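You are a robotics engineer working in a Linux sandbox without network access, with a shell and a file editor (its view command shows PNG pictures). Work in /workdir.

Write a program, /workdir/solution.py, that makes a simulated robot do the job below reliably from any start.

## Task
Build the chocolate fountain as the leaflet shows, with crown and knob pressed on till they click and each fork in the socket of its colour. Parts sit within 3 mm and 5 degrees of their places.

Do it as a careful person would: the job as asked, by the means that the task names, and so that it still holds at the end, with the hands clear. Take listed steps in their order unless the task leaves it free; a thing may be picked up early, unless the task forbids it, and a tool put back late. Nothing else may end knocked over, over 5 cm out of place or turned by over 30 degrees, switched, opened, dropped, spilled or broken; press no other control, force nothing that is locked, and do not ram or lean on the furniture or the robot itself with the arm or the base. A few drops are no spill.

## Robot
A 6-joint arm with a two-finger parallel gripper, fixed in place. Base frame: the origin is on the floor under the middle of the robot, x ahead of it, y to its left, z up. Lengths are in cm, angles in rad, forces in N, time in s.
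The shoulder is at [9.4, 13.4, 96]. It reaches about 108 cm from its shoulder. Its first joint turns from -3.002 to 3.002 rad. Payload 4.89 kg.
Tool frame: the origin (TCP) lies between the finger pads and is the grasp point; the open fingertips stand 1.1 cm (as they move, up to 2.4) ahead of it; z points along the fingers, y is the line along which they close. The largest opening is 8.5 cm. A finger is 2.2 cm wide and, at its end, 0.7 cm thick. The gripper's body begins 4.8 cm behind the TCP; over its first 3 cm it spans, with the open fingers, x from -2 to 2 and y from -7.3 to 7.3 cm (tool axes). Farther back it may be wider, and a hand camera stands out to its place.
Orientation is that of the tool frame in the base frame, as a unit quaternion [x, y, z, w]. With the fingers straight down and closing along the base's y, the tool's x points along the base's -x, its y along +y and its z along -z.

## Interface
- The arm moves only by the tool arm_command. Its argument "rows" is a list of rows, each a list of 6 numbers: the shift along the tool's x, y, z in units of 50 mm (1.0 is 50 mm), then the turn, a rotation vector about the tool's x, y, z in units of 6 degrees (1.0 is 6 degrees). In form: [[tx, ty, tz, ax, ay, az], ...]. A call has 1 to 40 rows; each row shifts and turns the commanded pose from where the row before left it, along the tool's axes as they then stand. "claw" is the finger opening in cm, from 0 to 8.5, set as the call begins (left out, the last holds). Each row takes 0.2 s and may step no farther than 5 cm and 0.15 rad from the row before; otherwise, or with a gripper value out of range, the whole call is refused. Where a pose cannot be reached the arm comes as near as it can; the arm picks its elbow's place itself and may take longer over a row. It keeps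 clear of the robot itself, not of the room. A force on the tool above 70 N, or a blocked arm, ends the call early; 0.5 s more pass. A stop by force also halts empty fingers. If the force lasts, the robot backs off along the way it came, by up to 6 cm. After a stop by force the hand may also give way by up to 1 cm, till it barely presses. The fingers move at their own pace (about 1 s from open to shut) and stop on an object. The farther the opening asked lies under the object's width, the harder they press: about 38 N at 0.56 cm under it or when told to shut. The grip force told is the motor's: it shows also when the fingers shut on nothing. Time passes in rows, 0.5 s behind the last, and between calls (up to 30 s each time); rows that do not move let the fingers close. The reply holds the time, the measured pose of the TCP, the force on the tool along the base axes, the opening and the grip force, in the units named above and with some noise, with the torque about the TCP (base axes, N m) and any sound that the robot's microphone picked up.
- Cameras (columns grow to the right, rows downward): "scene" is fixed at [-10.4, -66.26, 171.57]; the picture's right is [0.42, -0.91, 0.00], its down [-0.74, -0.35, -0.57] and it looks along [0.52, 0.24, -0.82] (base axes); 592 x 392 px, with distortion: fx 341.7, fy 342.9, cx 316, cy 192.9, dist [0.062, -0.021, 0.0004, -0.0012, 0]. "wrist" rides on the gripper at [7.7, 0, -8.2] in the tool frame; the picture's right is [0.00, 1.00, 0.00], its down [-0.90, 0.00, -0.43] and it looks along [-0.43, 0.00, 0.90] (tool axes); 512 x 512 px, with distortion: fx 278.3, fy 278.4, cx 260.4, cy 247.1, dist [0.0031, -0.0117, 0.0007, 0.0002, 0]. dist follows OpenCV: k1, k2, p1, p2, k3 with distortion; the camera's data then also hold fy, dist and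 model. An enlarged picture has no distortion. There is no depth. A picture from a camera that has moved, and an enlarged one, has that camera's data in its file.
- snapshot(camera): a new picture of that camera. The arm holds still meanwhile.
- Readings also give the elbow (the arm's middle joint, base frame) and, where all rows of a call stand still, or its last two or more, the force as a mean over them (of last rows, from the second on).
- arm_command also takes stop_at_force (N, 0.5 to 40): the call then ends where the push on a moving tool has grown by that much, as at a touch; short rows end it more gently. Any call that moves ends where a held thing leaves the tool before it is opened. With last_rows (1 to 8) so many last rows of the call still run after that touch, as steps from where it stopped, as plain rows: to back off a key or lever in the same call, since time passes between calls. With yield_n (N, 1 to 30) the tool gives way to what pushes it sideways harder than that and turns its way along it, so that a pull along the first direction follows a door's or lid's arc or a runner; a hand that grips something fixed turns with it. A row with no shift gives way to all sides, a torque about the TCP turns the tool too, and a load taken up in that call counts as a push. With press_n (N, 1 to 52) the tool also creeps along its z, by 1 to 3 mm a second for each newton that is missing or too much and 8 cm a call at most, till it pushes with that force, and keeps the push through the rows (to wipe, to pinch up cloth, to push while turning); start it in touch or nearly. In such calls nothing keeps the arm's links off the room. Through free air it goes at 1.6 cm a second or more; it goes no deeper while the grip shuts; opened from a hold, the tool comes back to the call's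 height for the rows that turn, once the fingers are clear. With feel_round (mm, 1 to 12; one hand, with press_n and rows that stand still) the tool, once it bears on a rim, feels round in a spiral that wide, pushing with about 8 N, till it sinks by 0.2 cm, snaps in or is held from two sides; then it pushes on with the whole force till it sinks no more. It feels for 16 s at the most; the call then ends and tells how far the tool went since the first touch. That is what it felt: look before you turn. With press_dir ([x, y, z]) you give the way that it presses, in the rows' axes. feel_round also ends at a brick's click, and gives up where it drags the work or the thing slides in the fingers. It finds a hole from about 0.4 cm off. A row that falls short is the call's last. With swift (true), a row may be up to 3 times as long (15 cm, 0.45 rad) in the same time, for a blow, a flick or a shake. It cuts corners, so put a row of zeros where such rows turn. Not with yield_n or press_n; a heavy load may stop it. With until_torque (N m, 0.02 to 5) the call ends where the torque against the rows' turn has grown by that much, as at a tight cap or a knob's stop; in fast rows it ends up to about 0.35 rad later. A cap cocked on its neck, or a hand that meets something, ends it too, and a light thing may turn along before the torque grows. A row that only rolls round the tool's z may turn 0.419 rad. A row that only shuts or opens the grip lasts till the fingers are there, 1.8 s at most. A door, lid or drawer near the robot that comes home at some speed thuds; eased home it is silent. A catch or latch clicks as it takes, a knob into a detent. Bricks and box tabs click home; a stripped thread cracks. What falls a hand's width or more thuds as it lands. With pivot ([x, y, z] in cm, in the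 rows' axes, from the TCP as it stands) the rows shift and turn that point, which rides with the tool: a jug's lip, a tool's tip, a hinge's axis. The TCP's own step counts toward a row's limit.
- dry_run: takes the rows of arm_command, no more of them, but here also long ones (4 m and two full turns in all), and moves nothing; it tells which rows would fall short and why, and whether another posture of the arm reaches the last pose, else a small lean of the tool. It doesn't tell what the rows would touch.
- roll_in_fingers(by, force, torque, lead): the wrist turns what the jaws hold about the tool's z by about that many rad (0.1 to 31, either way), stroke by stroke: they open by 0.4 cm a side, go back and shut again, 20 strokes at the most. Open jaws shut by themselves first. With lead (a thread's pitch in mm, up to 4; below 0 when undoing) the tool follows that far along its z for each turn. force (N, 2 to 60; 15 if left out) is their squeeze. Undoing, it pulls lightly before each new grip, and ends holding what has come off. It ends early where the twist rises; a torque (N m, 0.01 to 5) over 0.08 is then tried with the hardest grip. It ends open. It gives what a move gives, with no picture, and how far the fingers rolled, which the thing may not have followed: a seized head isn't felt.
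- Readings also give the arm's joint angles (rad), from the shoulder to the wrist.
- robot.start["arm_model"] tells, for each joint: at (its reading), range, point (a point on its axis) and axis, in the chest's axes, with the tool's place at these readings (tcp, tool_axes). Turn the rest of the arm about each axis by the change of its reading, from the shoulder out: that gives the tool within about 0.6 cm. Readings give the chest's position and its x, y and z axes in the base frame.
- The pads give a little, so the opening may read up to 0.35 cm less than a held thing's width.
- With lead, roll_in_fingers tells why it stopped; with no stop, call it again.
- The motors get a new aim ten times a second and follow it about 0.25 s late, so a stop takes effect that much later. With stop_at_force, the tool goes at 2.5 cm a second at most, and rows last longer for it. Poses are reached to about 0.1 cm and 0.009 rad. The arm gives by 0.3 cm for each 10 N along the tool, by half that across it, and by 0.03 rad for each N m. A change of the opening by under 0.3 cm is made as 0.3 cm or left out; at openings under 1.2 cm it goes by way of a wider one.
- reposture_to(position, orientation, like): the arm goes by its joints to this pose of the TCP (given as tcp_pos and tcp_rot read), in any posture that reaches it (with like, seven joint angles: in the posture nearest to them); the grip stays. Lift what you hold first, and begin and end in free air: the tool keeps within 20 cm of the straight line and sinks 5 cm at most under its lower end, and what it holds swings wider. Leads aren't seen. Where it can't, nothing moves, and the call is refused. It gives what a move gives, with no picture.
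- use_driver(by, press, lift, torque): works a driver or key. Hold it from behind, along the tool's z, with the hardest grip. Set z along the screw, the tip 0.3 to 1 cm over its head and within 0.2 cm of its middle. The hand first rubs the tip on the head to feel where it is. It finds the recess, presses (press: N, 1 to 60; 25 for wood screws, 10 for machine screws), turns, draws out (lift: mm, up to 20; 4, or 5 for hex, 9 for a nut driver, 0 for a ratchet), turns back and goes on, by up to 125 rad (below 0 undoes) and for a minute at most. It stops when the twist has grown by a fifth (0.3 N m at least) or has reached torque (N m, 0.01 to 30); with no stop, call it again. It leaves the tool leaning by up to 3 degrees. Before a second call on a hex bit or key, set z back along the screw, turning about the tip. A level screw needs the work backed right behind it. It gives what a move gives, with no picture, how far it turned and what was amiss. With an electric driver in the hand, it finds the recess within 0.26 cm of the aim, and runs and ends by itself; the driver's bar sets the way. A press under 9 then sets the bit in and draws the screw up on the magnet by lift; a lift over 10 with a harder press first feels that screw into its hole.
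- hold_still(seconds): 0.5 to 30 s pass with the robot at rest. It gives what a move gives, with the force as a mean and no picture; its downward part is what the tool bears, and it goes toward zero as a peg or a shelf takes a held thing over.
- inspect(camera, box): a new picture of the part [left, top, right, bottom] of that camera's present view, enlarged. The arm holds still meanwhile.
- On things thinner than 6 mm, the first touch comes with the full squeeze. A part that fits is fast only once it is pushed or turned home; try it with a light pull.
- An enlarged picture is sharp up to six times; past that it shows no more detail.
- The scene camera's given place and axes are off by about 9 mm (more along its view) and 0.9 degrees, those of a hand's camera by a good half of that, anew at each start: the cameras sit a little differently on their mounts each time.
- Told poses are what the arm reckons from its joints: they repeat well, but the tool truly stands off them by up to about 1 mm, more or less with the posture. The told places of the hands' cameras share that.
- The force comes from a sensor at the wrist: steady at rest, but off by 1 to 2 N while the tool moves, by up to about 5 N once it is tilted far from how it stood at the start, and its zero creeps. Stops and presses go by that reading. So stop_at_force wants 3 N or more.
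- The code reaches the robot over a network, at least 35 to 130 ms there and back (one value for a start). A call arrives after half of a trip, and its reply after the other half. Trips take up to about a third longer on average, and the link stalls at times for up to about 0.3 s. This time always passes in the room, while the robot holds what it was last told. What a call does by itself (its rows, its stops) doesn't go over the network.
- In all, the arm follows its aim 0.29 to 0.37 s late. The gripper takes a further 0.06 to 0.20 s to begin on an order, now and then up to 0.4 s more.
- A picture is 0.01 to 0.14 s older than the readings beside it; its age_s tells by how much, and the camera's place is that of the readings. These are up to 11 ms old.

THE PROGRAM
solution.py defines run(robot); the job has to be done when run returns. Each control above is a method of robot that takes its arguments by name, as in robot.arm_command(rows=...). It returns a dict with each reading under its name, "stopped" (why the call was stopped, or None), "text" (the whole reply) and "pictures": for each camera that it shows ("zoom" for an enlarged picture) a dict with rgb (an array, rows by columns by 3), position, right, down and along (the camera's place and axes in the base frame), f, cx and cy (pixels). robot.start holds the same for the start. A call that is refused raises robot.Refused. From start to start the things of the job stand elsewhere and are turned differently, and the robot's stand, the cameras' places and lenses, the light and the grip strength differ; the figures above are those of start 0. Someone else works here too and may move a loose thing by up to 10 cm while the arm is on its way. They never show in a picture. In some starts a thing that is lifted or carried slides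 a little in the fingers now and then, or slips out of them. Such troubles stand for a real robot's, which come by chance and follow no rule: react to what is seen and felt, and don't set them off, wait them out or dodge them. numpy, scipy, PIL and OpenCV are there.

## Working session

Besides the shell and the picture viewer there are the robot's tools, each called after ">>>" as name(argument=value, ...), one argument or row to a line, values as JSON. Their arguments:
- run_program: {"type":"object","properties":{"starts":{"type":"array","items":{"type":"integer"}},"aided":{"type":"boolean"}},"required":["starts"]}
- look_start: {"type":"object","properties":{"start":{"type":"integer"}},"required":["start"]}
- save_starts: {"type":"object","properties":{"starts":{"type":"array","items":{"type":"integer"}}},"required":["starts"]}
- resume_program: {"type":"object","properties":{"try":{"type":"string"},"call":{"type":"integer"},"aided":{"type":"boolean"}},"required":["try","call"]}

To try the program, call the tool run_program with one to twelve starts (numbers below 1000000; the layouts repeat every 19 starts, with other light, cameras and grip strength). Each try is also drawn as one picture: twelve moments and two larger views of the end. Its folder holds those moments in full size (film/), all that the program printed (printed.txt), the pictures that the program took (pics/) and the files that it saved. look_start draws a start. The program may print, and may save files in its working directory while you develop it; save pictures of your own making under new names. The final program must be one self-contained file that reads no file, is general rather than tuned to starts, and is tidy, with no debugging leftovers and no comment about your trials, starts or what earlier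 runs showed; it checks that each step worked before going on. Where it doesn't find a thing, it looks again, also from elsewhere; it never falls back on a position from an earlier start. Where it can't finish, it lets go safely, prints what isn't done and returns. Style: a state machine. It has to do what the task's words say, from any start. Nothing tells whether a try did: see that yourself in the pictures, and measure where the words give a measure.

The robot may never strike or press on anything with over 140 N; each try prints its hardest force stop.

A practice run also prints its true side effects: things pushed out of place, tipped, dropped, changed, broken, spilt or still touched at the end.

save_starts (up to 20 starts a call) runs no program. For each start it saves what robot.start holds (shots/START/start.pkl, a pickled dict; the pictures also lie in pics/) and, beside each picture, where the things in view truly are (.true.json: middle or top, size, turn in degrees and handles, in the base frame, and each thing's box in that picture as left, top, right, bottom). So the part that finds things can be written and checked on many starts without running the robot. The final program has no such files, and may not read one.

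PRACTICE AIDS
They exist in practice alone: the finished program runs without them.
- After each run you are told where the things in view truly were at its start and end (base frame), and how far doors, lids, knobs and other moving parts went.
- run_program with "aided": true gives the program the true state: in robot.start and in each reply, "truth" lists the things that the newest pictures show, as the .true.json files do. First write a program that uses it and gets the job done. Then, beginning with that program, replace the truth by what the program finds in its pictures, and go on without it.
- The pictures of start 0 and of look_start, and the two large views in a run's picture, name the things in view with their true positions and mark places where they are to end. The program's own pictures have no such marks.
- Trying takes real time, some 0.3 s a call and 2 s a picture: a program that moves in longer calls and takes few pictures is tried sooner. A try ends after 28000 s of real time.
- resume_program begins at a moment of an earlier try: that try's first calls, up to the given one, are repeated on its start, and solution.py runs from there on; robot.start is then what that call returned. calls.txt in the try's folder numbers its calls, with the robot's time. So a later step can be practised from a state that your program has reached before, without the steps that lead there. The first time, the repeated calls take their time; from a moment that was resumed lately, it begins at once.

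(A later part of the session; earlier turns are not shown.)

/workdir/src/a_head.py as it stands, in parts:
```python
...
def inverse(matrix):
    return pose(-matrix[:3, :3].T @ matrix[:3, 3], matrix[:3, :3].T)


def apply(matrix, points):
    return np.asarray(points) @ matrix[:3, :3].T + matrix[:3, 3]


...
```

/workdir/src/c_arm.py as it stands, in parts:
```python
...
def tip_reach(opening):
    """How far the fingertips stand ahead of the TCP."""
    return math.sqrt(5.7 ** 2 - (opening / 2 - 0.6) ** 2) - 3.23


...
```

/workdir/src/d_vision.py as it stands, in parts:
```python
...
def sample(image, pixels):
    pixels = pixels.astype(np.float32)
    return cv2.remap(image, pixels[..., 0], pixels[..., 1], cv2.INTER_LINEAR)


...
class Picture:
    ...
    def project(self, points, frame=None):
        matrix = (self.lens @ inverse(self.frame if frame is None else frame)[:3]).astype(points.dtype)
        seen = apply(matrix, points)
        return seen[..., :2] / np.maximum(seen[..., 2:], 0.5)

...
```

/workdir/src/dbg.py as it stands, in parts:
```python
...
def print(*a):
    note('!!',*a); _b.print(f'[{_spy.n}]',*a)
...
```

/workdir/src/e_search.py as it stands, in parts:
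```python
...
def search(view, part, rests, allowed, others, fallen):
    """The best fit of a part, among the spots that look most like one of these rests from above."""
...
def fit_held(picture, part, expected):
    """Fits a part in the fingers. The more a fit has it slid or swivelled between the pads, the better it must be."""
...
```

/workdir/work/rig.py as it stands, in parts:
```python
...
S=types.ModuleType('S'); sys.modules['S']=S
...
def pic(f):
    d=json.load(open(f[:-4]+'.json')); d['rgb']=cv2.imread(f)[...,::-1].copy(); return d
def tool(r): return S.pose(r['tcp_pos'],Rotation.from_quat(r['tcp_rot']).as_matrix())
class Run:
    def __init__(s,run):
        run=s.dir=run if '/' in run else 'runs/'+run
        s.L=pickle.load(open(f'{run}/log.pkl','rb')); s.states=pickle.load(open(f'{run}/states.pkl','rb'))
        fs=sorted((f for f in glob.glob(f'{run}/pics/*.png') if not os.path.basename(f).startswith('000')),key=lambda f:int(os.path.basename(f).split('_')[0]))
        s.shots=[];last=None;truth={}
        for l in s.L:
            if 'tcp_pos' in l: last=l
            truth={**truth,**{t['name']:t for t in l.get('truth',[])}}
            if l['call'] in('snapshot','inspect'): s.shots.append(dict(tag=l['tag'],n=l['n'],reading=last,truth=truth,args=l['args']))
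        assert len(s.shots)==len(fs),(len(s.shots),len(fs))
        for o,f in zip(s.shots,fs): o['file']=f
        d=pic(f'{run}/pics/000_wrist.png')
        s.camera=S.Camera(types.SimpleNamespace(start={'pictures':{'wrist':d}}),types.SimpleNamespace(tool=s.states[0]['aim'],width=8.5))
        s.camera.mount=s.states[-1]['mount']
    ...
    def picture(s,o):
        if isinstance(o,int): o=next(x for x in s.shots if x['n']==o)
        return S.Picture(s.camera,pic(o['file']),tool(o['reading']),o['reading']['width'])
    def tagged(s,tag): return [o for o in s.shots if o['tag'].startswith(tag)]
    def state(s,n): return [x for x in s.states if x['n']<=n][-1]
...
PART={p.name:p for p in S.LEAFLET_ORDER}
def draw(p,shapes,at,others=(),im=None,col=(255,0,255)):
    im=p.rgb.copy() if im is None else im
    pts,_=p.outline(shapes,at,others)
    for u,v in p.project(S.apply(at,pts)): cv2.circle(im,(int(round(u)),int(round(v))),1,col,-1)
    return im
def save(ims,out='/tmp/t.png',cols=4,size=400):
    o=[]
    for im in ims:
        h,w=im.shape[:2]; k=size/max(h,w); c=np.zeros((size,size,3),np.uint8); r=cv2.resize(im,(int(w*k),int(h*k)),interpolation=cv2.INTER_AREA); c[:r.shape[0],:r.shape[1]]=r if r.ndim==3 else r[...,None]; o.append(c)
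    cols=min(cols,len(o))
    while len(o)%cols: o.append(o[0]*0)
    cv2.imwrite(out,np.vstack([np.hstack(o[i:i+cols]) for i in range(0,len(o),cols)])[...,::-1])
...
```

View /tmp/t.png

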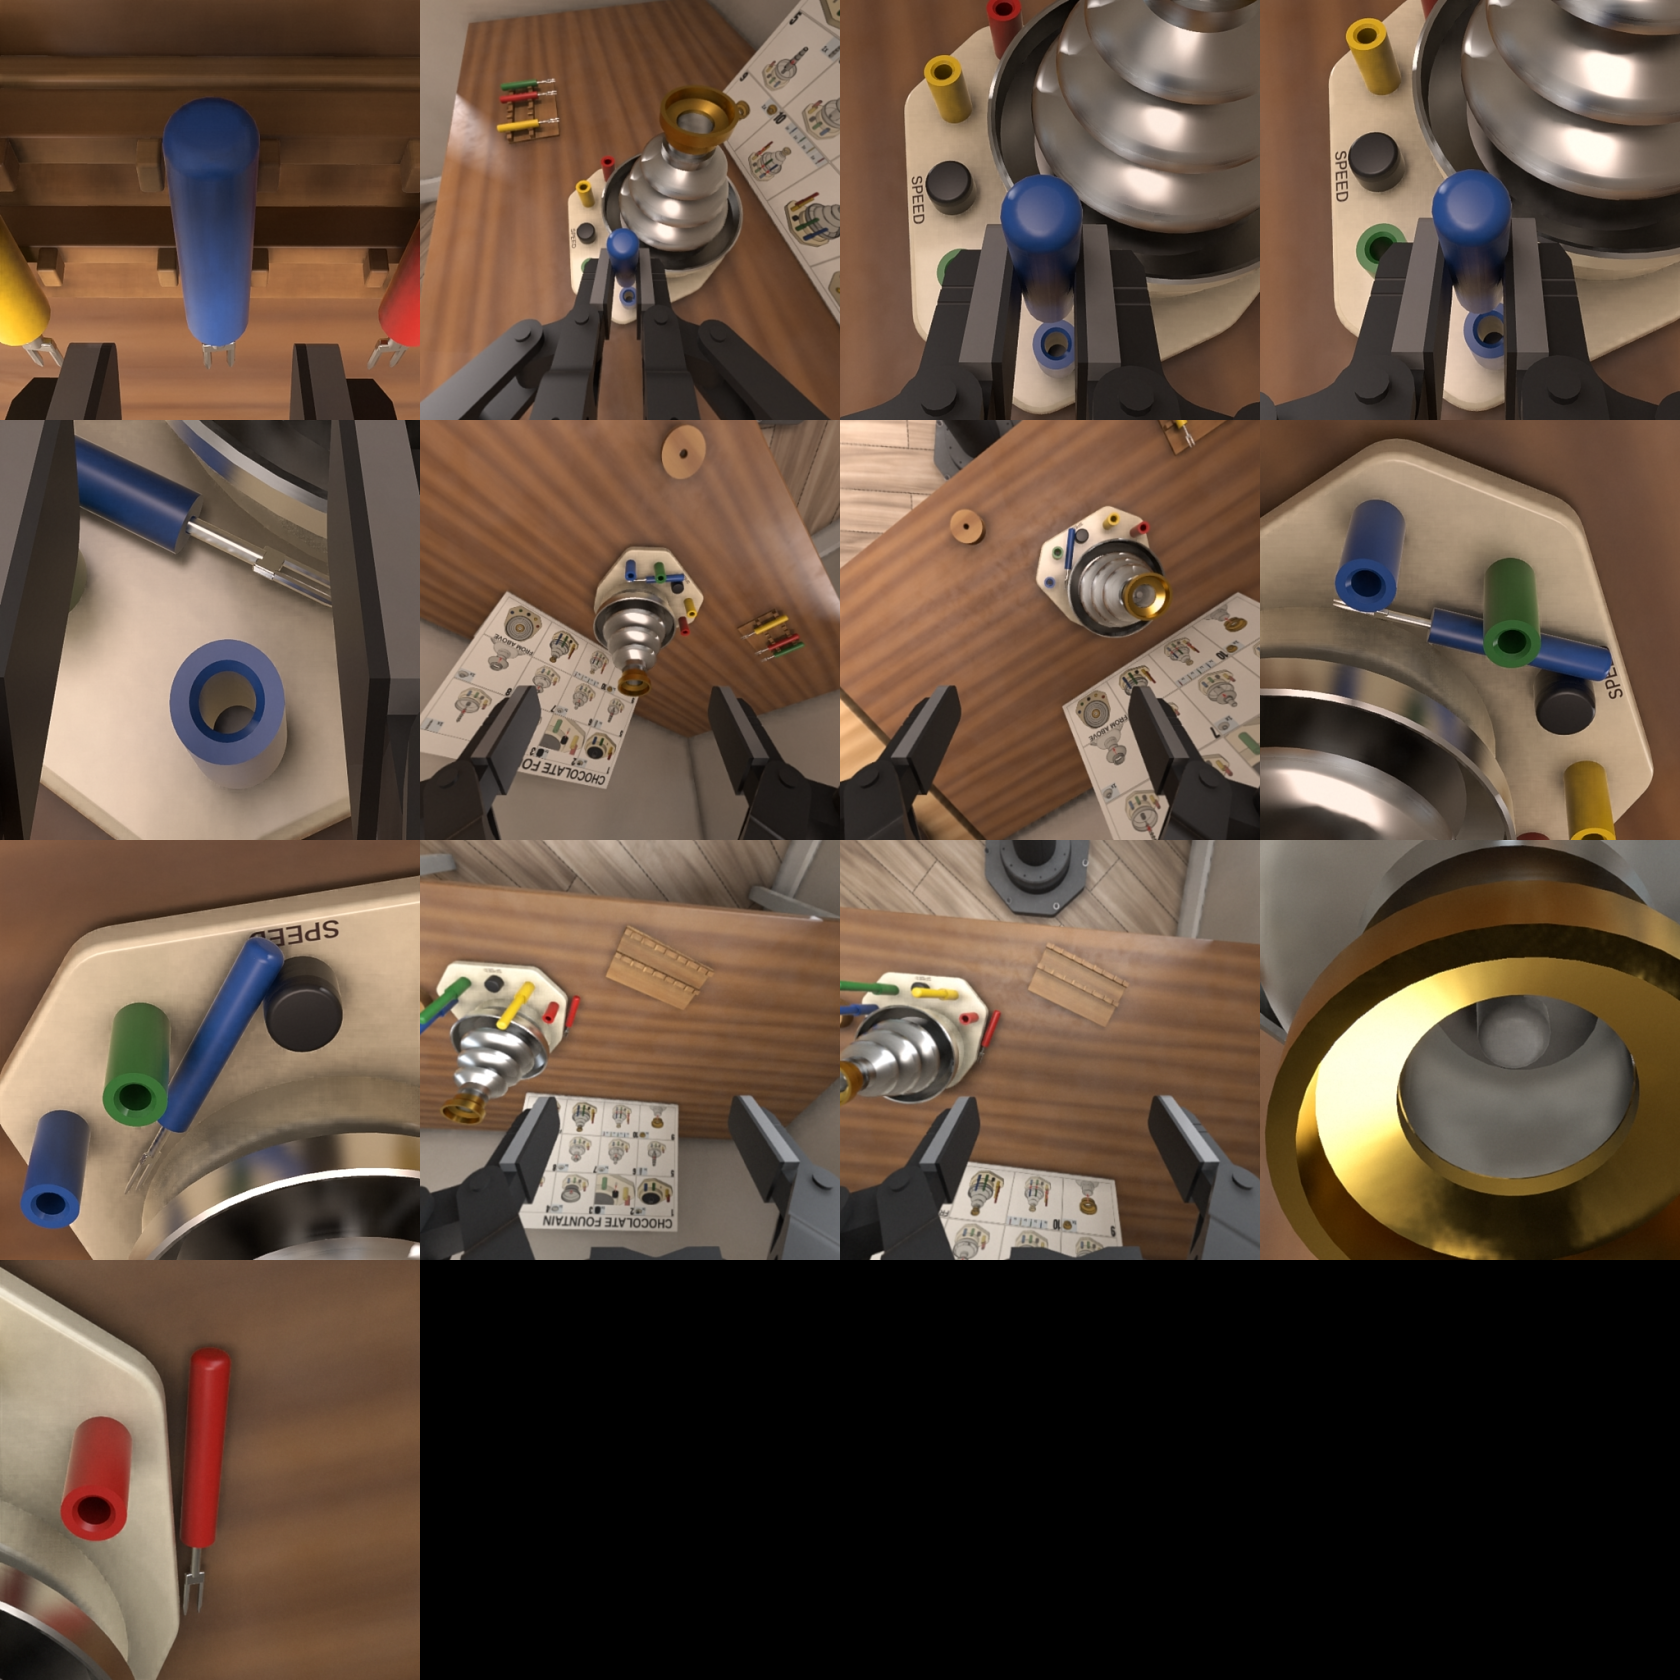

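```bash
cd /workdir; cat src/d_vision.py; cat > /tmp/fk.py <<'EOF'
import glob,re,sys
rows=[]
for f in sorted(glob.glob('runs/0[234]*_start*/log.txt')):
    if int(f.split('/')[1][:3])<26: continue
    cur=None
    for l in open(f):
        m=re.search(r'ALIGN (\w+) FORK',l)
        if m: cur=dict(run=f.split('/')[1],c=m.group(1),held=[],stops=0,n=l.split()[0]); rows.append(cur); continue
        if cur is None: continue
        m=re.search(r'held \w+ fork ([\d.]+) (\d+) \[.*\] ([\d.]+)',l)
        if m: cur['held'].append([float(m.group(1)),float(m.group(3))])
        m=re.search(r'moved (\[.*\])',l)
        if m: cur['held'][-1].append(eval(m.group(1)))
        if 'sank' in l or 'felt' in l: cur['stops']+=1
        m=re.search(r'lowered (\w+) (\[.*\])',l)
        if m: cur['low']=(m.group(1),eval(m.group(2))); cur=None
import numpy as np
print(len(rows))
mv=np.array([np.linalg.norm(r['held'][0][2]) for r in rows if r['held']]); sl=np.array([r['held'][0][1] for r in rows if r['held']])
print(np.percentile(mv,[50,75,90,95,99]),np.percentile(sl,[50,75,90,95,99]))
for r in rows:
    if len(r['held'])>1 or r['stops'] or 'low' not in r or np.linalg.norm(r['low'][1][:2])>0.15: print(r['run'],r['n'],r['c'],r['held'],r['stops'],r.get('low'))
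EOF
python3 /tmp/fk.py
```

```text
# ---------------------------------------------------------------- pictures

def nudges(steps):
    """Poses for rows of three shifts and a rotation vector."""
    steps = np.atleast_2d(steps)
    matrices = np.tile(np.eye(4), (len(steps), 1, 1))
    matrices[:, :3, :3], matrices[:, :3, 3] = turn(steps[:, 3:]), steps[:, :3]
    return matrices


def sample(image, pixels):
    pixels = pixels.astype(np.float32)
    return cv2.remap(image, pixels[..., 0], pixels[..., 1], cv2.INTER_LINEAR)


def doubled(vectors):
    """Vectors at twice their angle, so that opposite ones become alike."""
    x, y = vectors[..., 0], vectors[..., 1]
    return np.stack([x * x - y * y, 2 * x * y], -1)


def edge_field(shades, faint=0.12):
    """The doubled direction of the gradient: of length 1 on a clear edge and near 0 elsewhere."""
    dx, dy = (cv2.Sobel(shades, cv2.CV_32F, *order) / 8 for order in ((1, 0), (0, 1)))
    xx, yy, xy = (cv2.transform(product, np.ones((1, 3))) for product in (dx * dx, dy * dy, dx * dy))
    return np.dstack([xx - yy, 2 * xy]) / (xx + yy + faint ** 2)[..., None]


def likeness(tone, colour):
    """From 0 to 1: how well a tone agrees with a colour in any light."""
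    shade, bright, spread = np.float32(colour)
    offset, way = (tone - shade) / spread, (bright - shade) / spread
    offset -= np.clip(offset @ way / (way @ way), 0, 1)[..., None] * way
    return np.exp(-0.5 * np.einsum("...k,...k", offset, offset))


def hand_blocks(opening):
    """What the hand's camera sees of the hand, in the tool frame."""
    tip, half = tip_reach(opening), opening / 2
    pad = [(1.15, half + out, tip - back) for out in (0.1, 0.8) for back in (0, 3.9)] + [(0.8, half + 1.5, tip - 0.9)]
    links = [(1.4, half + 0.3, tip - 3.2), (1.4, half + 2.6, tip - 2.9), (2.0, half / 3 + 5.6, -5.6),
             (2.0, half / 3 + 4.5, -8.5), (2.0, 1.2, -7.0)]
    palm = [(2.2, 0, -4.9), (2.2, 3.5, -4.9), (3.8, 0, -7.5), (3.8, 3.8, -7.5)]
    return [Block(np.vstack([np.array(corners) * [x, side, 1] for x in (-1, 1)]))
            for corners in (pad, links, palm) for side in (-1, 1)]


class Camera:
    """The hand's camera. Its mount starts as the robot tells it and is corrected by calibration. Its colour
    cast is read off the grey hand."""

    HAND_GREY = (0.05, -0.09)

    def __init__(self, robot, arm):
        self.robot, self.arm = robot, arm
        self.lens = robot.start["pictures"]["wrist"]
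        axes = np.column_stack([self.lens[axis] for axis in ("right", "down", "along")])
        self.mount, self.cast = inverse(arm.tool) @ pose(self.lens["position"], axes), np.zeros(3, np.float32)
        first = Picture(self, self.lens, arm.tool, arm.width)
        hand = np.argwhere(first.free[::4, ::4] == 0)[None, :, ::-1] * 4
        self.cast[:2] = np.median(first.tones(hand)[0, :, :2], 0) - self.HAND_GREY

    def wide(self):
        data = self.robot.snapshot(camera="wrist")["pictures"]["wrist"]
        return Picture(self, data, self.arm.tool, self.arm.width)

    def close(self, points, margin):
        """An enlarged picture of the points and that much round them."""
        seen = apply(inverse(self.arm.tool @ self.mount), points)
        scale = self.lens["f"] / np.maximum(seen[:, 2:], 3)
        pixels = seen[:, :2] * scale + [self.lens["cx"], self.lens["cy"]]
        last = min(self.lens["rgb"].shape[:2]) - 1
        low, high = np.clip([(pixels - margin * scale).min(0), (pixels + margin * scale).max(0)], 0, last)
        size = max(last / 5, (high - low).max())
        low = np.clip((low + high - size) / 2, 0, last - size)
        data = self.robot.inspect(camera="wrist", box=[int(end) for end in (*low, *(low + size))])["pictures"]["zoom"]
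        return Picture(self, data, self.arm.tool, self.arm.width)


class Picture:
    def __init__(self, camera, data, tool, opening):
        self.camera, self.tool, self.hand = camera, tool, hand_blocks(opening)
        self.lens = np.array([[data["f"], 0, data["cx"]], [0, data.get("fy", data["f"]), data["cy"]], [0, 0, 1]])
        self.rgb = cv2.undistort(np.ascontiguousarray(data["rgb"]), self.lens, np.array(data.get("dist", [0.0] * 5)))
        self.shades = cv2.GaussianBlur(np.sqrt(self.rgb.astype(np.float32) + 4), (0, 0), 0.9)
        self.edges = edge_field(self.shades)

    @property
    def frame(self):
        return self.tool @ self.camera.mount

    @property
    def eye(self):
        return self.frame[:3, 3]

    def project(self, points, frame=None):
        matrix = (self.lens @ inverse(self.frame if frame is None else frame)[:3]).astype(points.dtype)
        seen = apply(matrix, points)
        return seen[..., :2] / np.maximum(seen[..., 2:], 0.5)

    def scale(self, points):
        """Pixels to the cm at these points."""
        return self.lens[0, 0] / np.maximum((points - self.eye) @ self.frame[:3, 2], 3)

    def tones(self, pixels):
        """Red and blue against green, and the brightness, all as logarithms."""
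        red, green, blue = np.moveaxis(np.log(sample(self.rgb, pixels) + np.float32(8)), -1, 0)
        return np.stack([red - green, blue - green, (red + green + blue) / 3], -1) - self.camera.cast

    def without(self, mask, corners):
        pixels = self.project(corners).round().astype(np.int32)
        return cv2.fillConvexPoly(mask.copy(), cv2.convexHull(pixels), 0)

    @cached_property
    def free(self):
        """1 where neither the hand nor the picture's border is in the way."""
        mask = np.pad(np.ones(np.subtract(self.rgb.shape[:2], 2), np.uint8), 1)
        for block in self.hand:
            mask = self.without(mask, apply(self.tool, block.corners))
        return cv2.erode(mask, np.ones((9, 9)))

    def shows(self, point):
        return bool(sample(self.free, self.project(point)[None, None])[0, 0])

    def outline(self, shapes, at, others):
        """The edge points that should show, in the shapes' frame, and the edges' normals in the picture."""
        points, directions = outline(shapes, at, self.eye, [(self.hand, self.tool), *others])
        pixels = self.project(apply(at, points))
        along = self.project(apply(at, points + 0.01 * directions)) - pixels
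        shown = ((pixels > 4) & (pixels < np.array(self.rgb.shape[1::-1]) - 5)).all(1)
        return points[shown], unit(along[shown, ::-1] * [1, -1])

    def nearest_edges(self, pixels, normals, reach):
        """How far along each normal the best edge lies, and how clear it is (0 to 1)."""
        offsets = np.arange(-math.ceil(reach) - 1.5, math.ceil(reach) + 1.6, 0.5)
        probes = pixels[:, None] + offsets[:, None] * normals[:, None]
        shades = sample(self.shades, probes)
        slope = np.linalg.norm(shades[:, 2:] - shades[:, :-2], axis=2)
        clear = (sample(self.edges, probes[:, 2:-2]) * doubled(normals)[:, None]).sum(2)
        left, middle, right = slope[:, :-2], slope[:, 1:-1], slope[:, 2:]
        peaks = (middle > left) & (middle >= right) & (np.abs(offsets[2:-2]) <= reach)
        merit = peaks * np.maximum(clear, 0) * middle ** 0.3 * np.exp(-(offsets[2:-2] / reach) ** 2)
        best = np.arange(len(pixels)), merit.argmax(1)
        fine = 0.25 * (left - right)[best] / np.minimum((left - 2 * middle + right)[best], -1e-6)
        return offsets[2:-2][best[1]] + np.clip(fine, -0.25, 0.25), np.maximum(clear * peaks, 0)[best]


def colour_share(pictures, points, colour):
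    """How well the pictures show that colour at the points."""
    shares = []
    for picture in pictures:
        pixels = picture.project(points)[None]
        shares += likeness(picture.tones(pixels), colour)[sample(picture.free, pixels) > 0].tolist()
    return np.mean(shares) if shares else 0.0


@dataclass
class Match:
    at: np.ndarray
    support: float  # the share of its outline that lies on edges of the pictures
    points: int     # how much outline there was to see


def best_of(matches):
    return max(matches, key=lambda match: match.support)


def refine(pictures, shapes, guess, frame, slack, others=()):
    """Draws the shapes' outline onto the pictures' edges. slack is how far the guess may be off: three
    shifts and three turns in the axes of frame."""
    loose, change = np.flatnonzero(slack), np.zeros(6)
    prior = np.array(slack, float)[loose] ** -2
    for reach in (0.25, 0.15, 0.1, 0.07, None):
        at, *trials = frame @ nudges([change, *(change + 1e-4 * np.eye(6)[loose])]) @ inverse(frame) @ guess
        rows = []
        for picture in pictures:
            points, normals = picture.outline(shapes, at, others)
            if len(points) < 8:
                continue
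            pixels, scale = picture.project(apply(at, points)), picture.scale(apply(at, points)).mean()
            offsets, clear = picture.nearest_edges(pixels, normals, max(1.5, (reach or 0.06) * scale))
            slopes = [((picture.project(apply(trial, points)) - pixels) * normals).sum(1) / 1e-4 for trial in trials]
            rows.append(np.column_stack([clear, np.column_stack([offsets, *slopes]) / max(0.5, 0.03 * scale)]))
        if not rows:
            return Match(guess, 0.0, 0)
        table = np.vstack(rows)
        clear, offsets, slopes = table[:, 0], table[:, 1], table[:, 2:]
        if reach is None:
            return Match(at, float((clear > 0.5).sum() / max(len(clear), 40)), len(clear))
        step = np.zeros(len(loose))
        for softness in (16, 6, 2, 1):
            weights = 0.1 * clear ** 2 / (1 + (offsets - slopes @ step) ** 2 / softness)
            step = np.linalg.solve(slopes.T * weights @ slopes + np.diag(prior),
                                   slopes.T * weights @ offsets - prior * change[loose])
        change[loose] += step


def locate(pictures, shapes, guess, frame, ranges, slack, others=(), tries=4):
    """Tries the shapes at a grid of poses round the guess and refines the best few. ranges maps an axis
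    (0 to 2 shifts, 3 to 5 turns, in the axes of frame) to the values to try."""
    grid = np.meshgrid(*ranges.values(), indexing="ij")
    steps = np.zeros((grid[0].size, 6))
    steps[:, list(ranges)] = np.stack(grid, -1).reshape(len(steps), -1)
    trials = frame @ nudges(steps) @ inverse(frame) @ guess
    scores = np.zeros(len(trials))
    for picture in pictures:
        points, normals = picture.outline(shapes, guess, others)
        if len(points) < 8:
            continue
        points, normals = (values[::1 + len(points) // 300] for values in (points, normals))
        blur = max(0.6, 0.06 * picture.scale(apply(guess, points)).mean())
        edges = cv2.GaussianBlur(picture.edges, (0, 0), blur)
        for first in range(0, len(trials), 300):
            some = trials[first:first + 300]
            pixels = picture.project(points @ some[:, :3, :3].transpose(0, 2, 1) + some[:, None, :3, 3])
            scores[first:first + 300] += (sample(edges, pixels) * doubled(normals)).sum((1, 2))
    peaks = np.flatnonzero(scores == maximum_filter(scores.reshape(grid[0].shape), 3).ravel())
    matches = [refine(pictures, shapes, trials[k], frame, slack, others)
               for k in peaks[np.argsort(-scores[peaks])[:tries]]]
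    most = max(match.points for match in matches)
    return max(matches, key=lambda match: match.support * math.sqrt(match.points / max(most, 1)))
402
[0.12083046 0.17741191 0.24698178 0.27655919 0.33121424] [0.4   0.6   0.8   0.9   1.597]
026_start85 [267 BLUE [[0.77, 0.1, [-0.15, 0.05, 0.3]]] 0 ('False', [-0.54, -0.04, 0.36])
026_start85 [281 BLUE [[0.88, 0.2, [0.04, 0.09, -0.33]]] 0 ('True', [0.37, 0.4, 0.14])
026_start85 [305 GREEN [[0.81, 0.4, [0.08, 0.16, 0.24]]] 0 ('True', [-0.17, 0.17, 0.34])
026_start85 [333 YELLOW [[0.84, 0.5, [-0.19, -0.07, -0.0]]] 1 ('True', [-0.24, -0.1, -0.02])
026_start85 [370 RED [[0.76, 0.3, [0.15, -0.06, 0.24]]] 0 ('False', [-0.09, -0.13, 0.43])
033_start146 [332 YELLOW [[0.89, 0.3, [-0.04, -0.09, -0.03]]] 0 ('True', [-0.17, 0.01, 0.12])
033_start153 [350 RED [[0.93, 2.7, [-0.02, -0.13, -0.28]], [0.9, 0.8, [-0.01, 0.02, -0.21]]] 0 ('True', [0.0, 0.13, 0.07])
033_start155 [457 BLUE [[0.75, 0.9, [-0.01, -0.15, 0.19]]] 0 ('True', [0.31, 0.08, 0.33])
033_start155 [482 GREEN [[0.78, 0.5, [0.09, -0.23, -0.16]]] 0 ('True', [0.25, -0.69, -0.07])
034_start165 [430 GREEN [[0.76, 0.2, [-0.16, -0.05, -0.22]]] 1 ('True', [-0.52, -0.18, -0.5])
040_start170 [326 BLUE [[0.79, 1.7, [-0.21, -0.11, 0.21]], [0.8, 1.5, [-0.19, -0.12, 0.19]]] 1 ('True', [0.52, 0.17, 0.17])
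040_start181 [297 YELLOW [[0.9, 3.0, [-0.15, 0.17, -0.02]], [0.85, 0.3, [0.02, -0.02, -0.0]]] 1 ('True', [-0.16, 0.13, -0.02])
```

```bash
cd /workdir; cat > /tmp/v.py <<'EOF'
import sys; sys.path.insert(0,'work')
from rig import *
np.set_printoptions(precision=2,suppress=True,linewidth=200)
ims=[]
for run,n,c in [('040_start170',326,'blue'),('033_start155',457,'blue'),('033_start155',482,'green'),('034_start165',430,'green'),('040_start181',297,'yellow'),('040_start178',0,'blue')]:
    r=Run(run); part=PART[c+' fork']; o=[x for x in r.tagged('align '+c) if x['n']>n][1]; p=r.picture(o); held=r.state(o['n'])['held']; e=p.tool@held
    m=S.fit_held(p,part,e); d=S.inverse(p.tool)@m.at
    print(run,'%.2f'%m.support,'tip',held[:3,3],'->',d[:3,3],'top',S.apply(held,S.UP*10.6),'->',S.apply(d,S.UP*10.6),'axis',held[:3,2], 'mount',r.camera.mount[:3,3]-r.states[0]['mount'][:3,3])
    im=draw(p,part.shapes,e,col=(0,255,255)); im=draw(p,part.shapes,m.at,im=im); ims.append(im)
save(ims,cols=3,size=560)
EOF
python3 /tmp/v.py
```

```text
040_start170 0.79 tip [-5.56  0.03  5.85] -> [-5.56  0.18  5.48] top [ 3.18 -0.01 -0.14] -> [ 3.25 -0.18 -0.4 ] axis [ 0.82 -0.   -0.57] mount [0.52 0.04 0.54]
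033_start155 0.75 tip [-5.63 -0.02  5.88] -> [-5.55  0.16  5.66] top [ 3.11  0.01 -0.12] -> [ 3.22  0.03 -0.3 ] axis [ 0.82  0.   -0.57] mount [ 0.24  0.6  -0.67]
033_start155 0.78 tip [ 5.52 -0.    5.85] -> [ 5.51 -0.01  6.14] top [-3.2   0.   -0.18] -> [-3.2  -0.11  0.09] axis [-0.82  0.   -0.57] mount [ 0.24  0.6  -0.67]
034_start165 0.76 tip [-5.04 -0.01  2.82] -> [-5.24 -0.02  3.01] top [5.53 0.01 2.09] -> [ 5.33 -0.03  2.27] axis [ 1.    0.   -0.07] mount [ 0.32 -0.37 -0.63]
040_start181 0.90 tip [5.52 0.   5.85] -> [ 5.82 -0.06  5.45] top [-3.21 -0.   -0.16] -> [-3.21  0.05 -0.11] axis [-0.82 -0.   -0.57] mount [ 0.64  0.56 -0.73]
040_start178 0.89 tip [-5.59  0.03  5.89] -> [-5.72  0.03  5.97] top [ 3.19 -0.01 -0.05] -> [ 3.1  -0.04  0.1 ] axis [ 0.83 -0.   -0.56] mount [-0.18 -0.05 -0.51]
```

View /tmp/t.png

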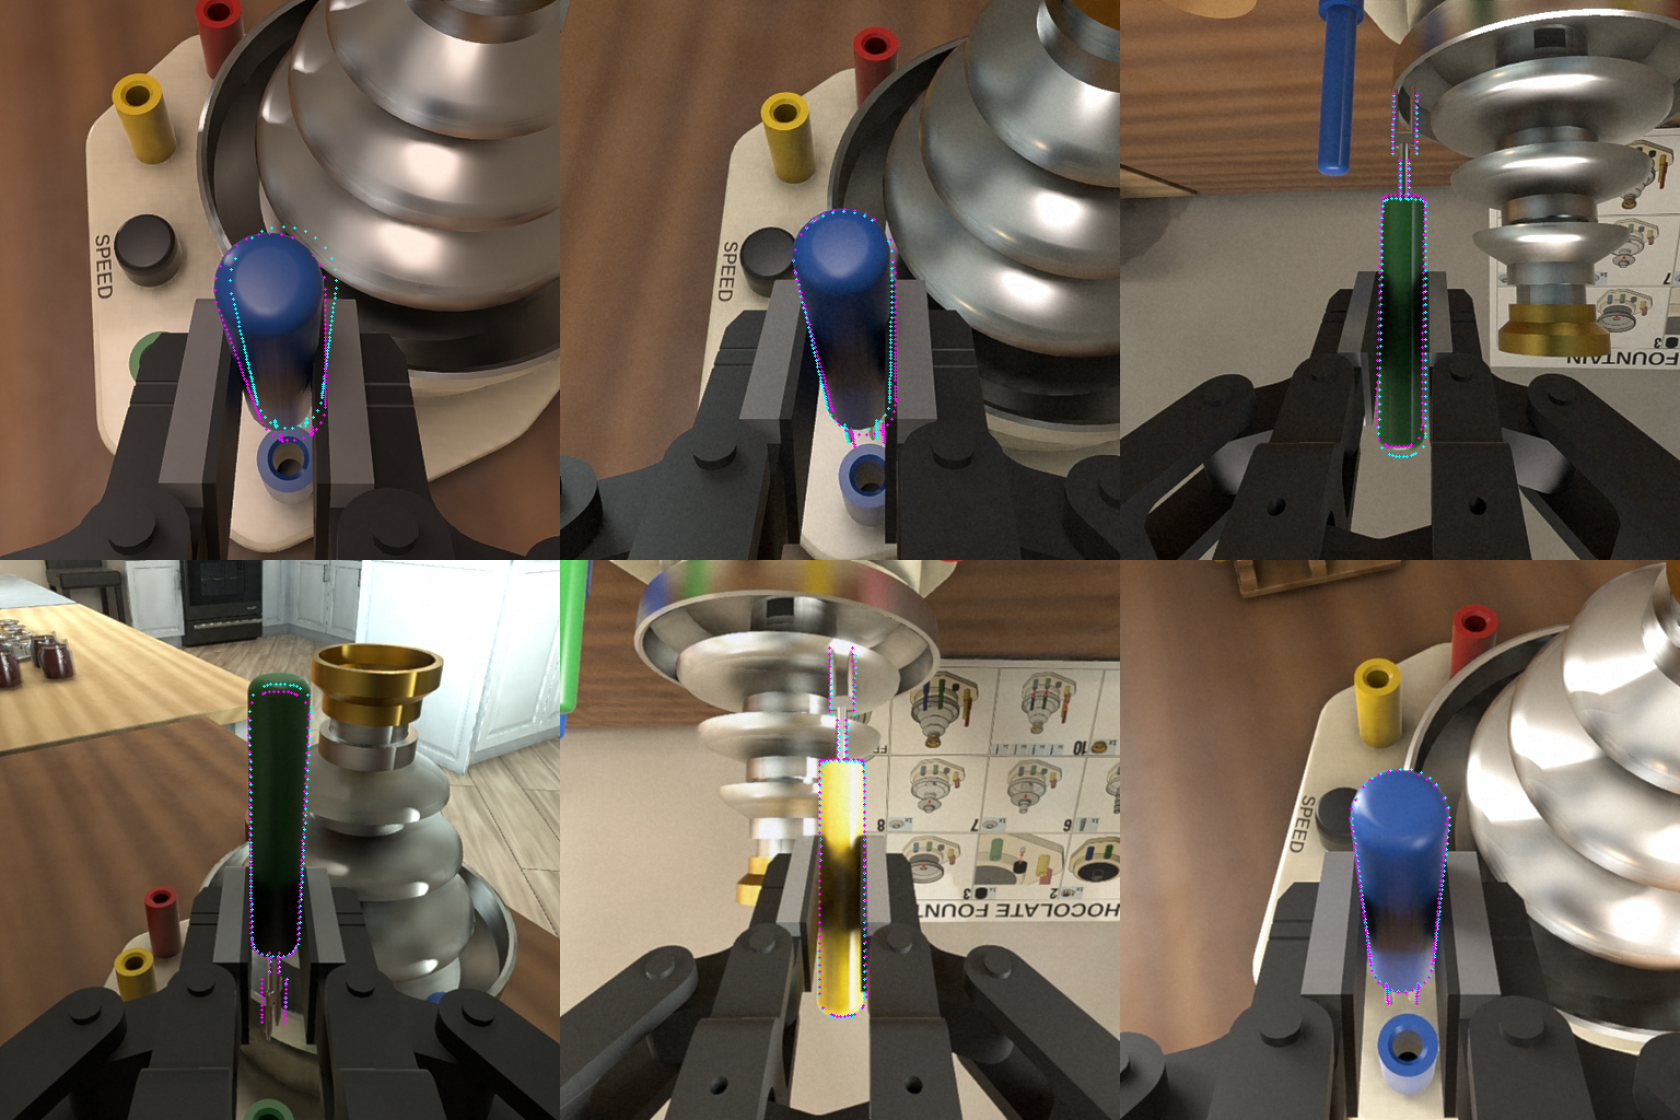

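```bash
cd /workdir; cat src/b_shapes.py; grep -n "def tip_reach" -A6 src/c_arm.py; cat > /tmp/v.py <<'EOF'
import sys; sys.path.insert(0,'work')
from rig import *
ims=[]
for run in ['040_start170','040_start178','033_start155']:
    r=Run(run); p=S.Picture(r.camera,pic(f'{r.dir}/pics/000_wrist.png'),r.states[0]['aim'],8.51)
    im=cv2.resize(np.uint8(255*(p.rgb[256:]/255.)**0.6),None,fx=3,fy=3,interpolation=cv2.INTER_CUBIC); ims.append(im[:520])
cv2.imwrite('/tmp/t.png',np.vstack(ims)[...,::-1])
EOF
python3 /tmp/v.py
```

```text
# ---------------------------------------------------------------- shapes

class Turned:
    """A turned body. Its section lists (radius, height), outwards along the foot and back over the top."""

    CELL = 0.04

    def __init__(self, *section, spot=(0.0, 0.0), rings=True):
        self.section, self.spot, self.rings = np.array(section, float), np.array([*spot, 0.0]), rings
        self.normals = unit((np.roll(self.section, -1, 0) - self.section)[:, ::-1] * [1, -1])
        self.radius, self.height = self.section.max(0)
        self.middle, self.size = self.spot + UP * self.height / 2, math.hypot(self.radius, self.height / 2)
        self.solid = np.zeros((int(self.height / self.CELL) + 4, int(self.radius / self.CELL) + 4), np.uint8)
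        cv2.fillPoly(self.solid, [np.round(self.section / self.CELL).astype(np.int32) + [0, 1]], 1)
        self.solid = cv2.erode(self.solid, np.ones((5, 5)))

    def contains(self, points):
        points = points - self.spot
        row = np.clip(points[..., 2] / self.CELL + 1.5, 0, self.solid.shape[0] - 1)
        column = np.minimum(np.hypot(points[..., 0], points[..., 1]) / self.CELL + 0.5, self.solid.shape[1] - 1)
        return self.solid[row.astype(int), column.astype(int)] > 0

    def edges(self, eye):
        """Points and directions of its creases and of its contour as seen from the eye."""
        eye, pieces = eye - self.spot, []
        for k, (radius, z) in enumerate(self.section):
            if radius == 0:
                continue
            out = circle(1, 0, int(min(72, 20 + 12 * radius)))
            ring = out * radius + UP * z
            normals = self.normals[[k - 1, k]]
            before, after = (((out * n[0] + UP * n[1]) * (eye - ring)).sum(1) > 0 for n in normals)
            shown = (before | after) if normals[0] @ normals[1] < 0.75 else (before != after)
            pieces.append((ring[shown & self.rings], np.cross(UP, out)[shown & self.rings]))
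            next_radius, next_z = self.section[(k + 1) % len(self.section)]
            across, upward = normals[1]
            if across > 0 and next_z - z > 0.3:
                cosine = (radius - upward * (eye[2] - z) / across) / max(math.hypot(eye[0], eye[1]), 1e-6)
                for sign in (-1, 1) if abs(cosine) < 1 else ():
                    side = level(bearing(eye) + sign * math.acos(cosine))
                    pieces.append(line(side * radius + UP * z, side * next_radius + UP * next_z))
        points, directions = map(np.vstack, zip(*pieces))
        return points + self.spot, directions


class Screw:
    """A screw's flight round the z axis. Its upper face crosses the x axis at the height phase."""

    def __init__(self, radius, bottom, top, pitch, thickness, phase):
        self.radius, self.bottom, self.top = radius, bottom, top
        self.pitch, self.thickness, self.phase = pitch, thickness, phase
        self.middle, self.size = UP * top / 2, math.hypot(radius, top / 2)

    def contains(self, points):
        x, y, z = np.moveaxis(points, -1, 0)
        depth = (self.phase + np.arctan2(y, x) / math.tau * self.pitch - z) % self.pitch
        return (np.hypot(x, y) < self.radius - 0.04) & (depth < self.thickness) & (z > self.bottom) & (z < self.top)

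    def edges(self, eye):
        z = np.arange(self.top, self.bottom, -self.pitch / 24)
        angles = (z - self.phase) / self.pitch * math.tau
        rim = np.stack([self.radius * np.cos(angles), self.radius * np.sin(angles), z], 1)
        return np.vstack([rim, rim - UP * self.thickness]), np.tile(unit(np.gradient(rim, axis=0)), (2, 1))

    def look_alikes(self):
        """Poses that differ only at the ends: screwed along the axis, and also end for end."""
        pivot = self.phase - self.thickness / 2 - 3 * self.pitch
        return [way @ upright(UP * along, along / self.pitch * math.tau)
                for way in (pose(), pose(UP * 2 * pivot, turn([math.pi, 0, 0]))) for along in span(4.2, 0.3)]


class Block:
    """A convex body with these corners."""

    def __init__(self, corners):
        self.corners, self.faces = corners, ConvexHull(corners).equations
        self.middle = corners.mean(0)
        self.size = np.linalg.norm(corners - self.middle, axis=1).max()

    def contains(self, points):
        return (points @ self.faces[:, :3].T + self.faces[:, 3] < 0).all(-1)


def circle(radius, z, count):
    angles = np.linspace(0, math.tau, count, endpoint=False)
    return np.stack([radius * np.cos(angles), radius * np.sin(angles), np.full(count, float(z))], 1)


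def line(start, end, spacing=0.2):
    count = math.ceil(np.linalg.norm(end - start) / spacing)
    return start + np.outer((np.arange(count) + 0.5) / count, end - start), np.tile(unit(end - start), (count, 1))


def hidden(points, eye, bodies):
    """Which of the points lie behind one of the bodies, given as (shapes, pose)."""
    result = np.zeros(len(points), bool)
    for shapes, at in bodies:
        starts = apply(inverse(at), points)
        ways = unit(eye - points) @ at[:3, :3]
        for shape in shapes:
            size, offset = shape.size, shape.middle - starts
            nearest = (offset * ways).sum(1)
            rays = np.flatnonzero(~result & ((offset ** 2).sum(1) - nearest ** 2 < size ** 2) & (nearest > -size))
            lengths = np.maximum(nearest[rays, None] + np.arange(-size, size, 0.12), 0)
            result[rays] = shape.contains(starts[rays, None] + lengths[..., None] * ways[rays, None]).any(1)
    return result


def outline(shapes, at, eye, others=()):
    """Points and directions of the edges that an eye sees on the shapes, in their own frame."""
    points, directions = map(np.vstack, zip(*(shape.edges(apply(inverse(at), eye)) for shape in shapes)))
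    seen = ~hidden(apply(at, points), eye, [(shapes, at), *others])
    return points[seen], directions[seen]
17:def tip_reach(opening):
18-    """How far the fingertips stand ahead of the TCP."""
19-    return math.sqrt(5.7 ** 2 - (opening / 2 - 0.6) ** 2) - 3.23
20-
21-
22-def opening_for(width):
23-    return min(width + 1.5, OPEN)
```

View /tmp/t.png

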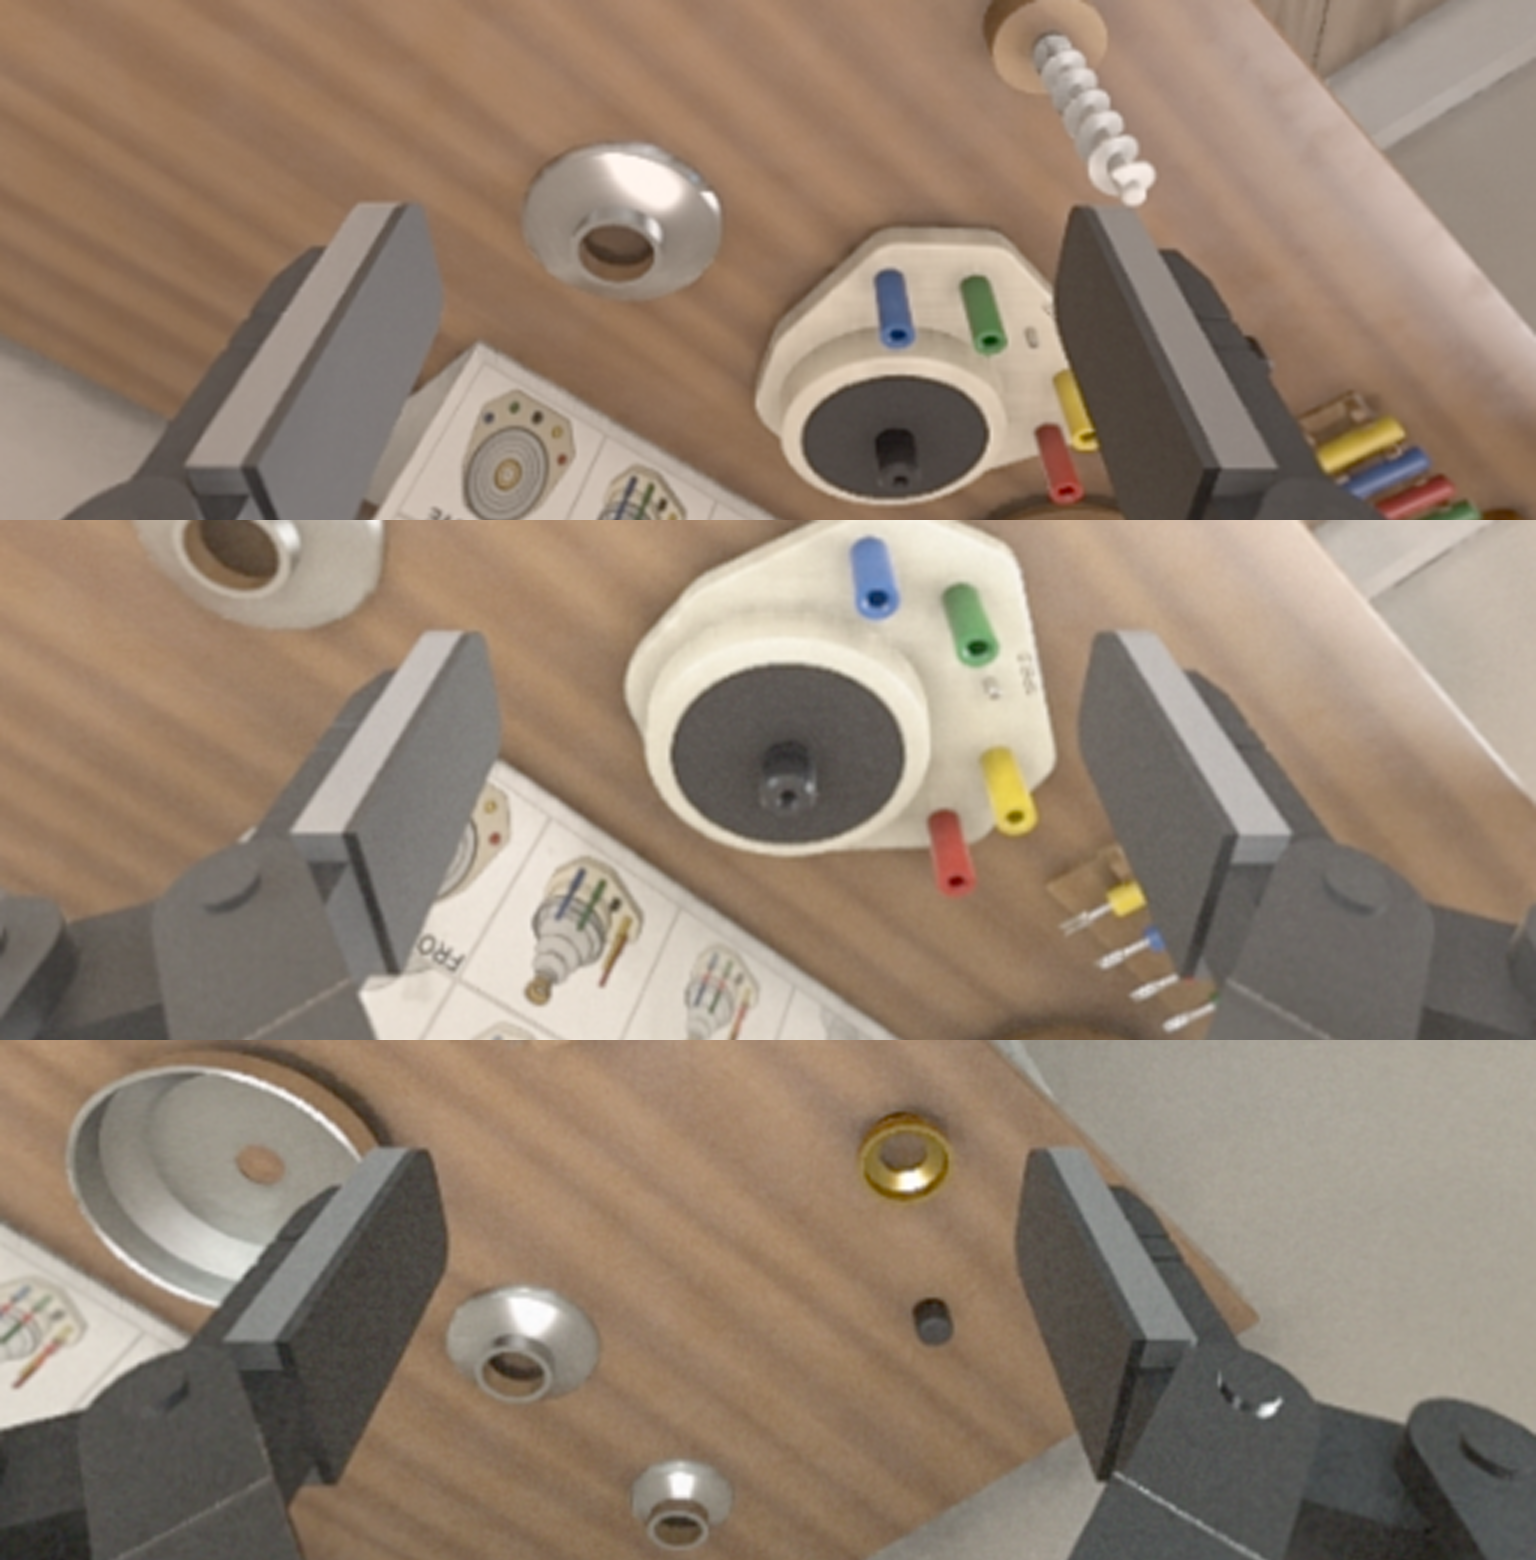

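```bash
cd /workdir; cat > /tmp/pads.py <<'EOF'
import sys; sys.path.insert(0,'work')
from rig import *
np.set_printoptions(precision=3,suppress=True,linewidth=200)
runs=[d for d in sorted(glob.glob('runs/0[234]*_start*')) if int(d[5:8]) in (29,30,33,34,40) and os.path.exists(d+'/states.pkl')]
# orthographic image of the plane x=1.1 for each run
ys=np.arange(-5.6,5.6,0.02); zs=np.arange(1.8,-3.4,-0.02); G=np.dstack(np.meshgrid([1.1],zs,ys,indexing='ij')).reshape(-1)
Y,Z=np.meshgrid(ys,zs); P=np.dstack([np.full_like(Y,1.1),Y,Z])
ims=[]
for d in runs:
    r=Run(d); p=S.Picture(r.camera,pic(f'{r.dir}/pics/000_wrist.png'),r.states[0]['aim'],8.51)
    ims.append(S.sample(p.rgb,p.project(S.apply(p.tool,P))))
ims=np.array(ims); pickle.dump((runs,ims),open('/tmp/pads.pkl','wb'))
m=ims.astype(float).mean(0); o=np.uint8(np.clip(255*(m/150)**0.7,0,255)); k=runs.index('runs/040_start170')
o=np.vstack([o,np.uint8(np.clip(255*(ims[k]/150)**0.7,0,255))]); cv2.imwrite('/tmp/t.png',cv2.resize(o,None,fx=2.5,fy=2.5)[...,::-1]); print(len(runs),S.tip_reach(8.51))
g=m.mean(2); row=g[(zs<0)&(zs>-2)].mean(0); d=np.abs(np.gradient(row)); print([round(ys[i],2) for i in range(1,len(d)-1) if d[i]>d[i-1] and d[i]>d[i+1] and d[i]>0.5])
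col=g[:,(np.abs(ys)>4.5)&(np.abs(ys)<4.85)].mean(1); d=np.abs(np.gradient(col)); print([round(zs[i],2) for i in range(1,len(d)-1) if d[i]>d[i-1] and d[i]>d[i+1] and d[i]>0.3])
EOF
python3 /tmp/pads.py
```

```text
60 1.1438970038170768
[np.float64(-5.34), np.float64(-5.0), np.float64(-4.48), np.float64(-4.32), np.float64(-3.44), np.float64(-3.32), np.float64(-3.24), np.float64(-2.9), np.float64(-0.08), np.float64(0.62), np.float64(3.2), np.float64(3.3), np.float64(4.42), np.float64(4.94), np.float64(5.28)]
[np.float64(1.72), np.float64(1.64), np.float64(1.24), np.float64(1.16), np.float64(1.08), np.float64(0.98), np.float64(0.92), np.float64(0.68), np.float64(-2.58), np.float64(-3.02)]
```

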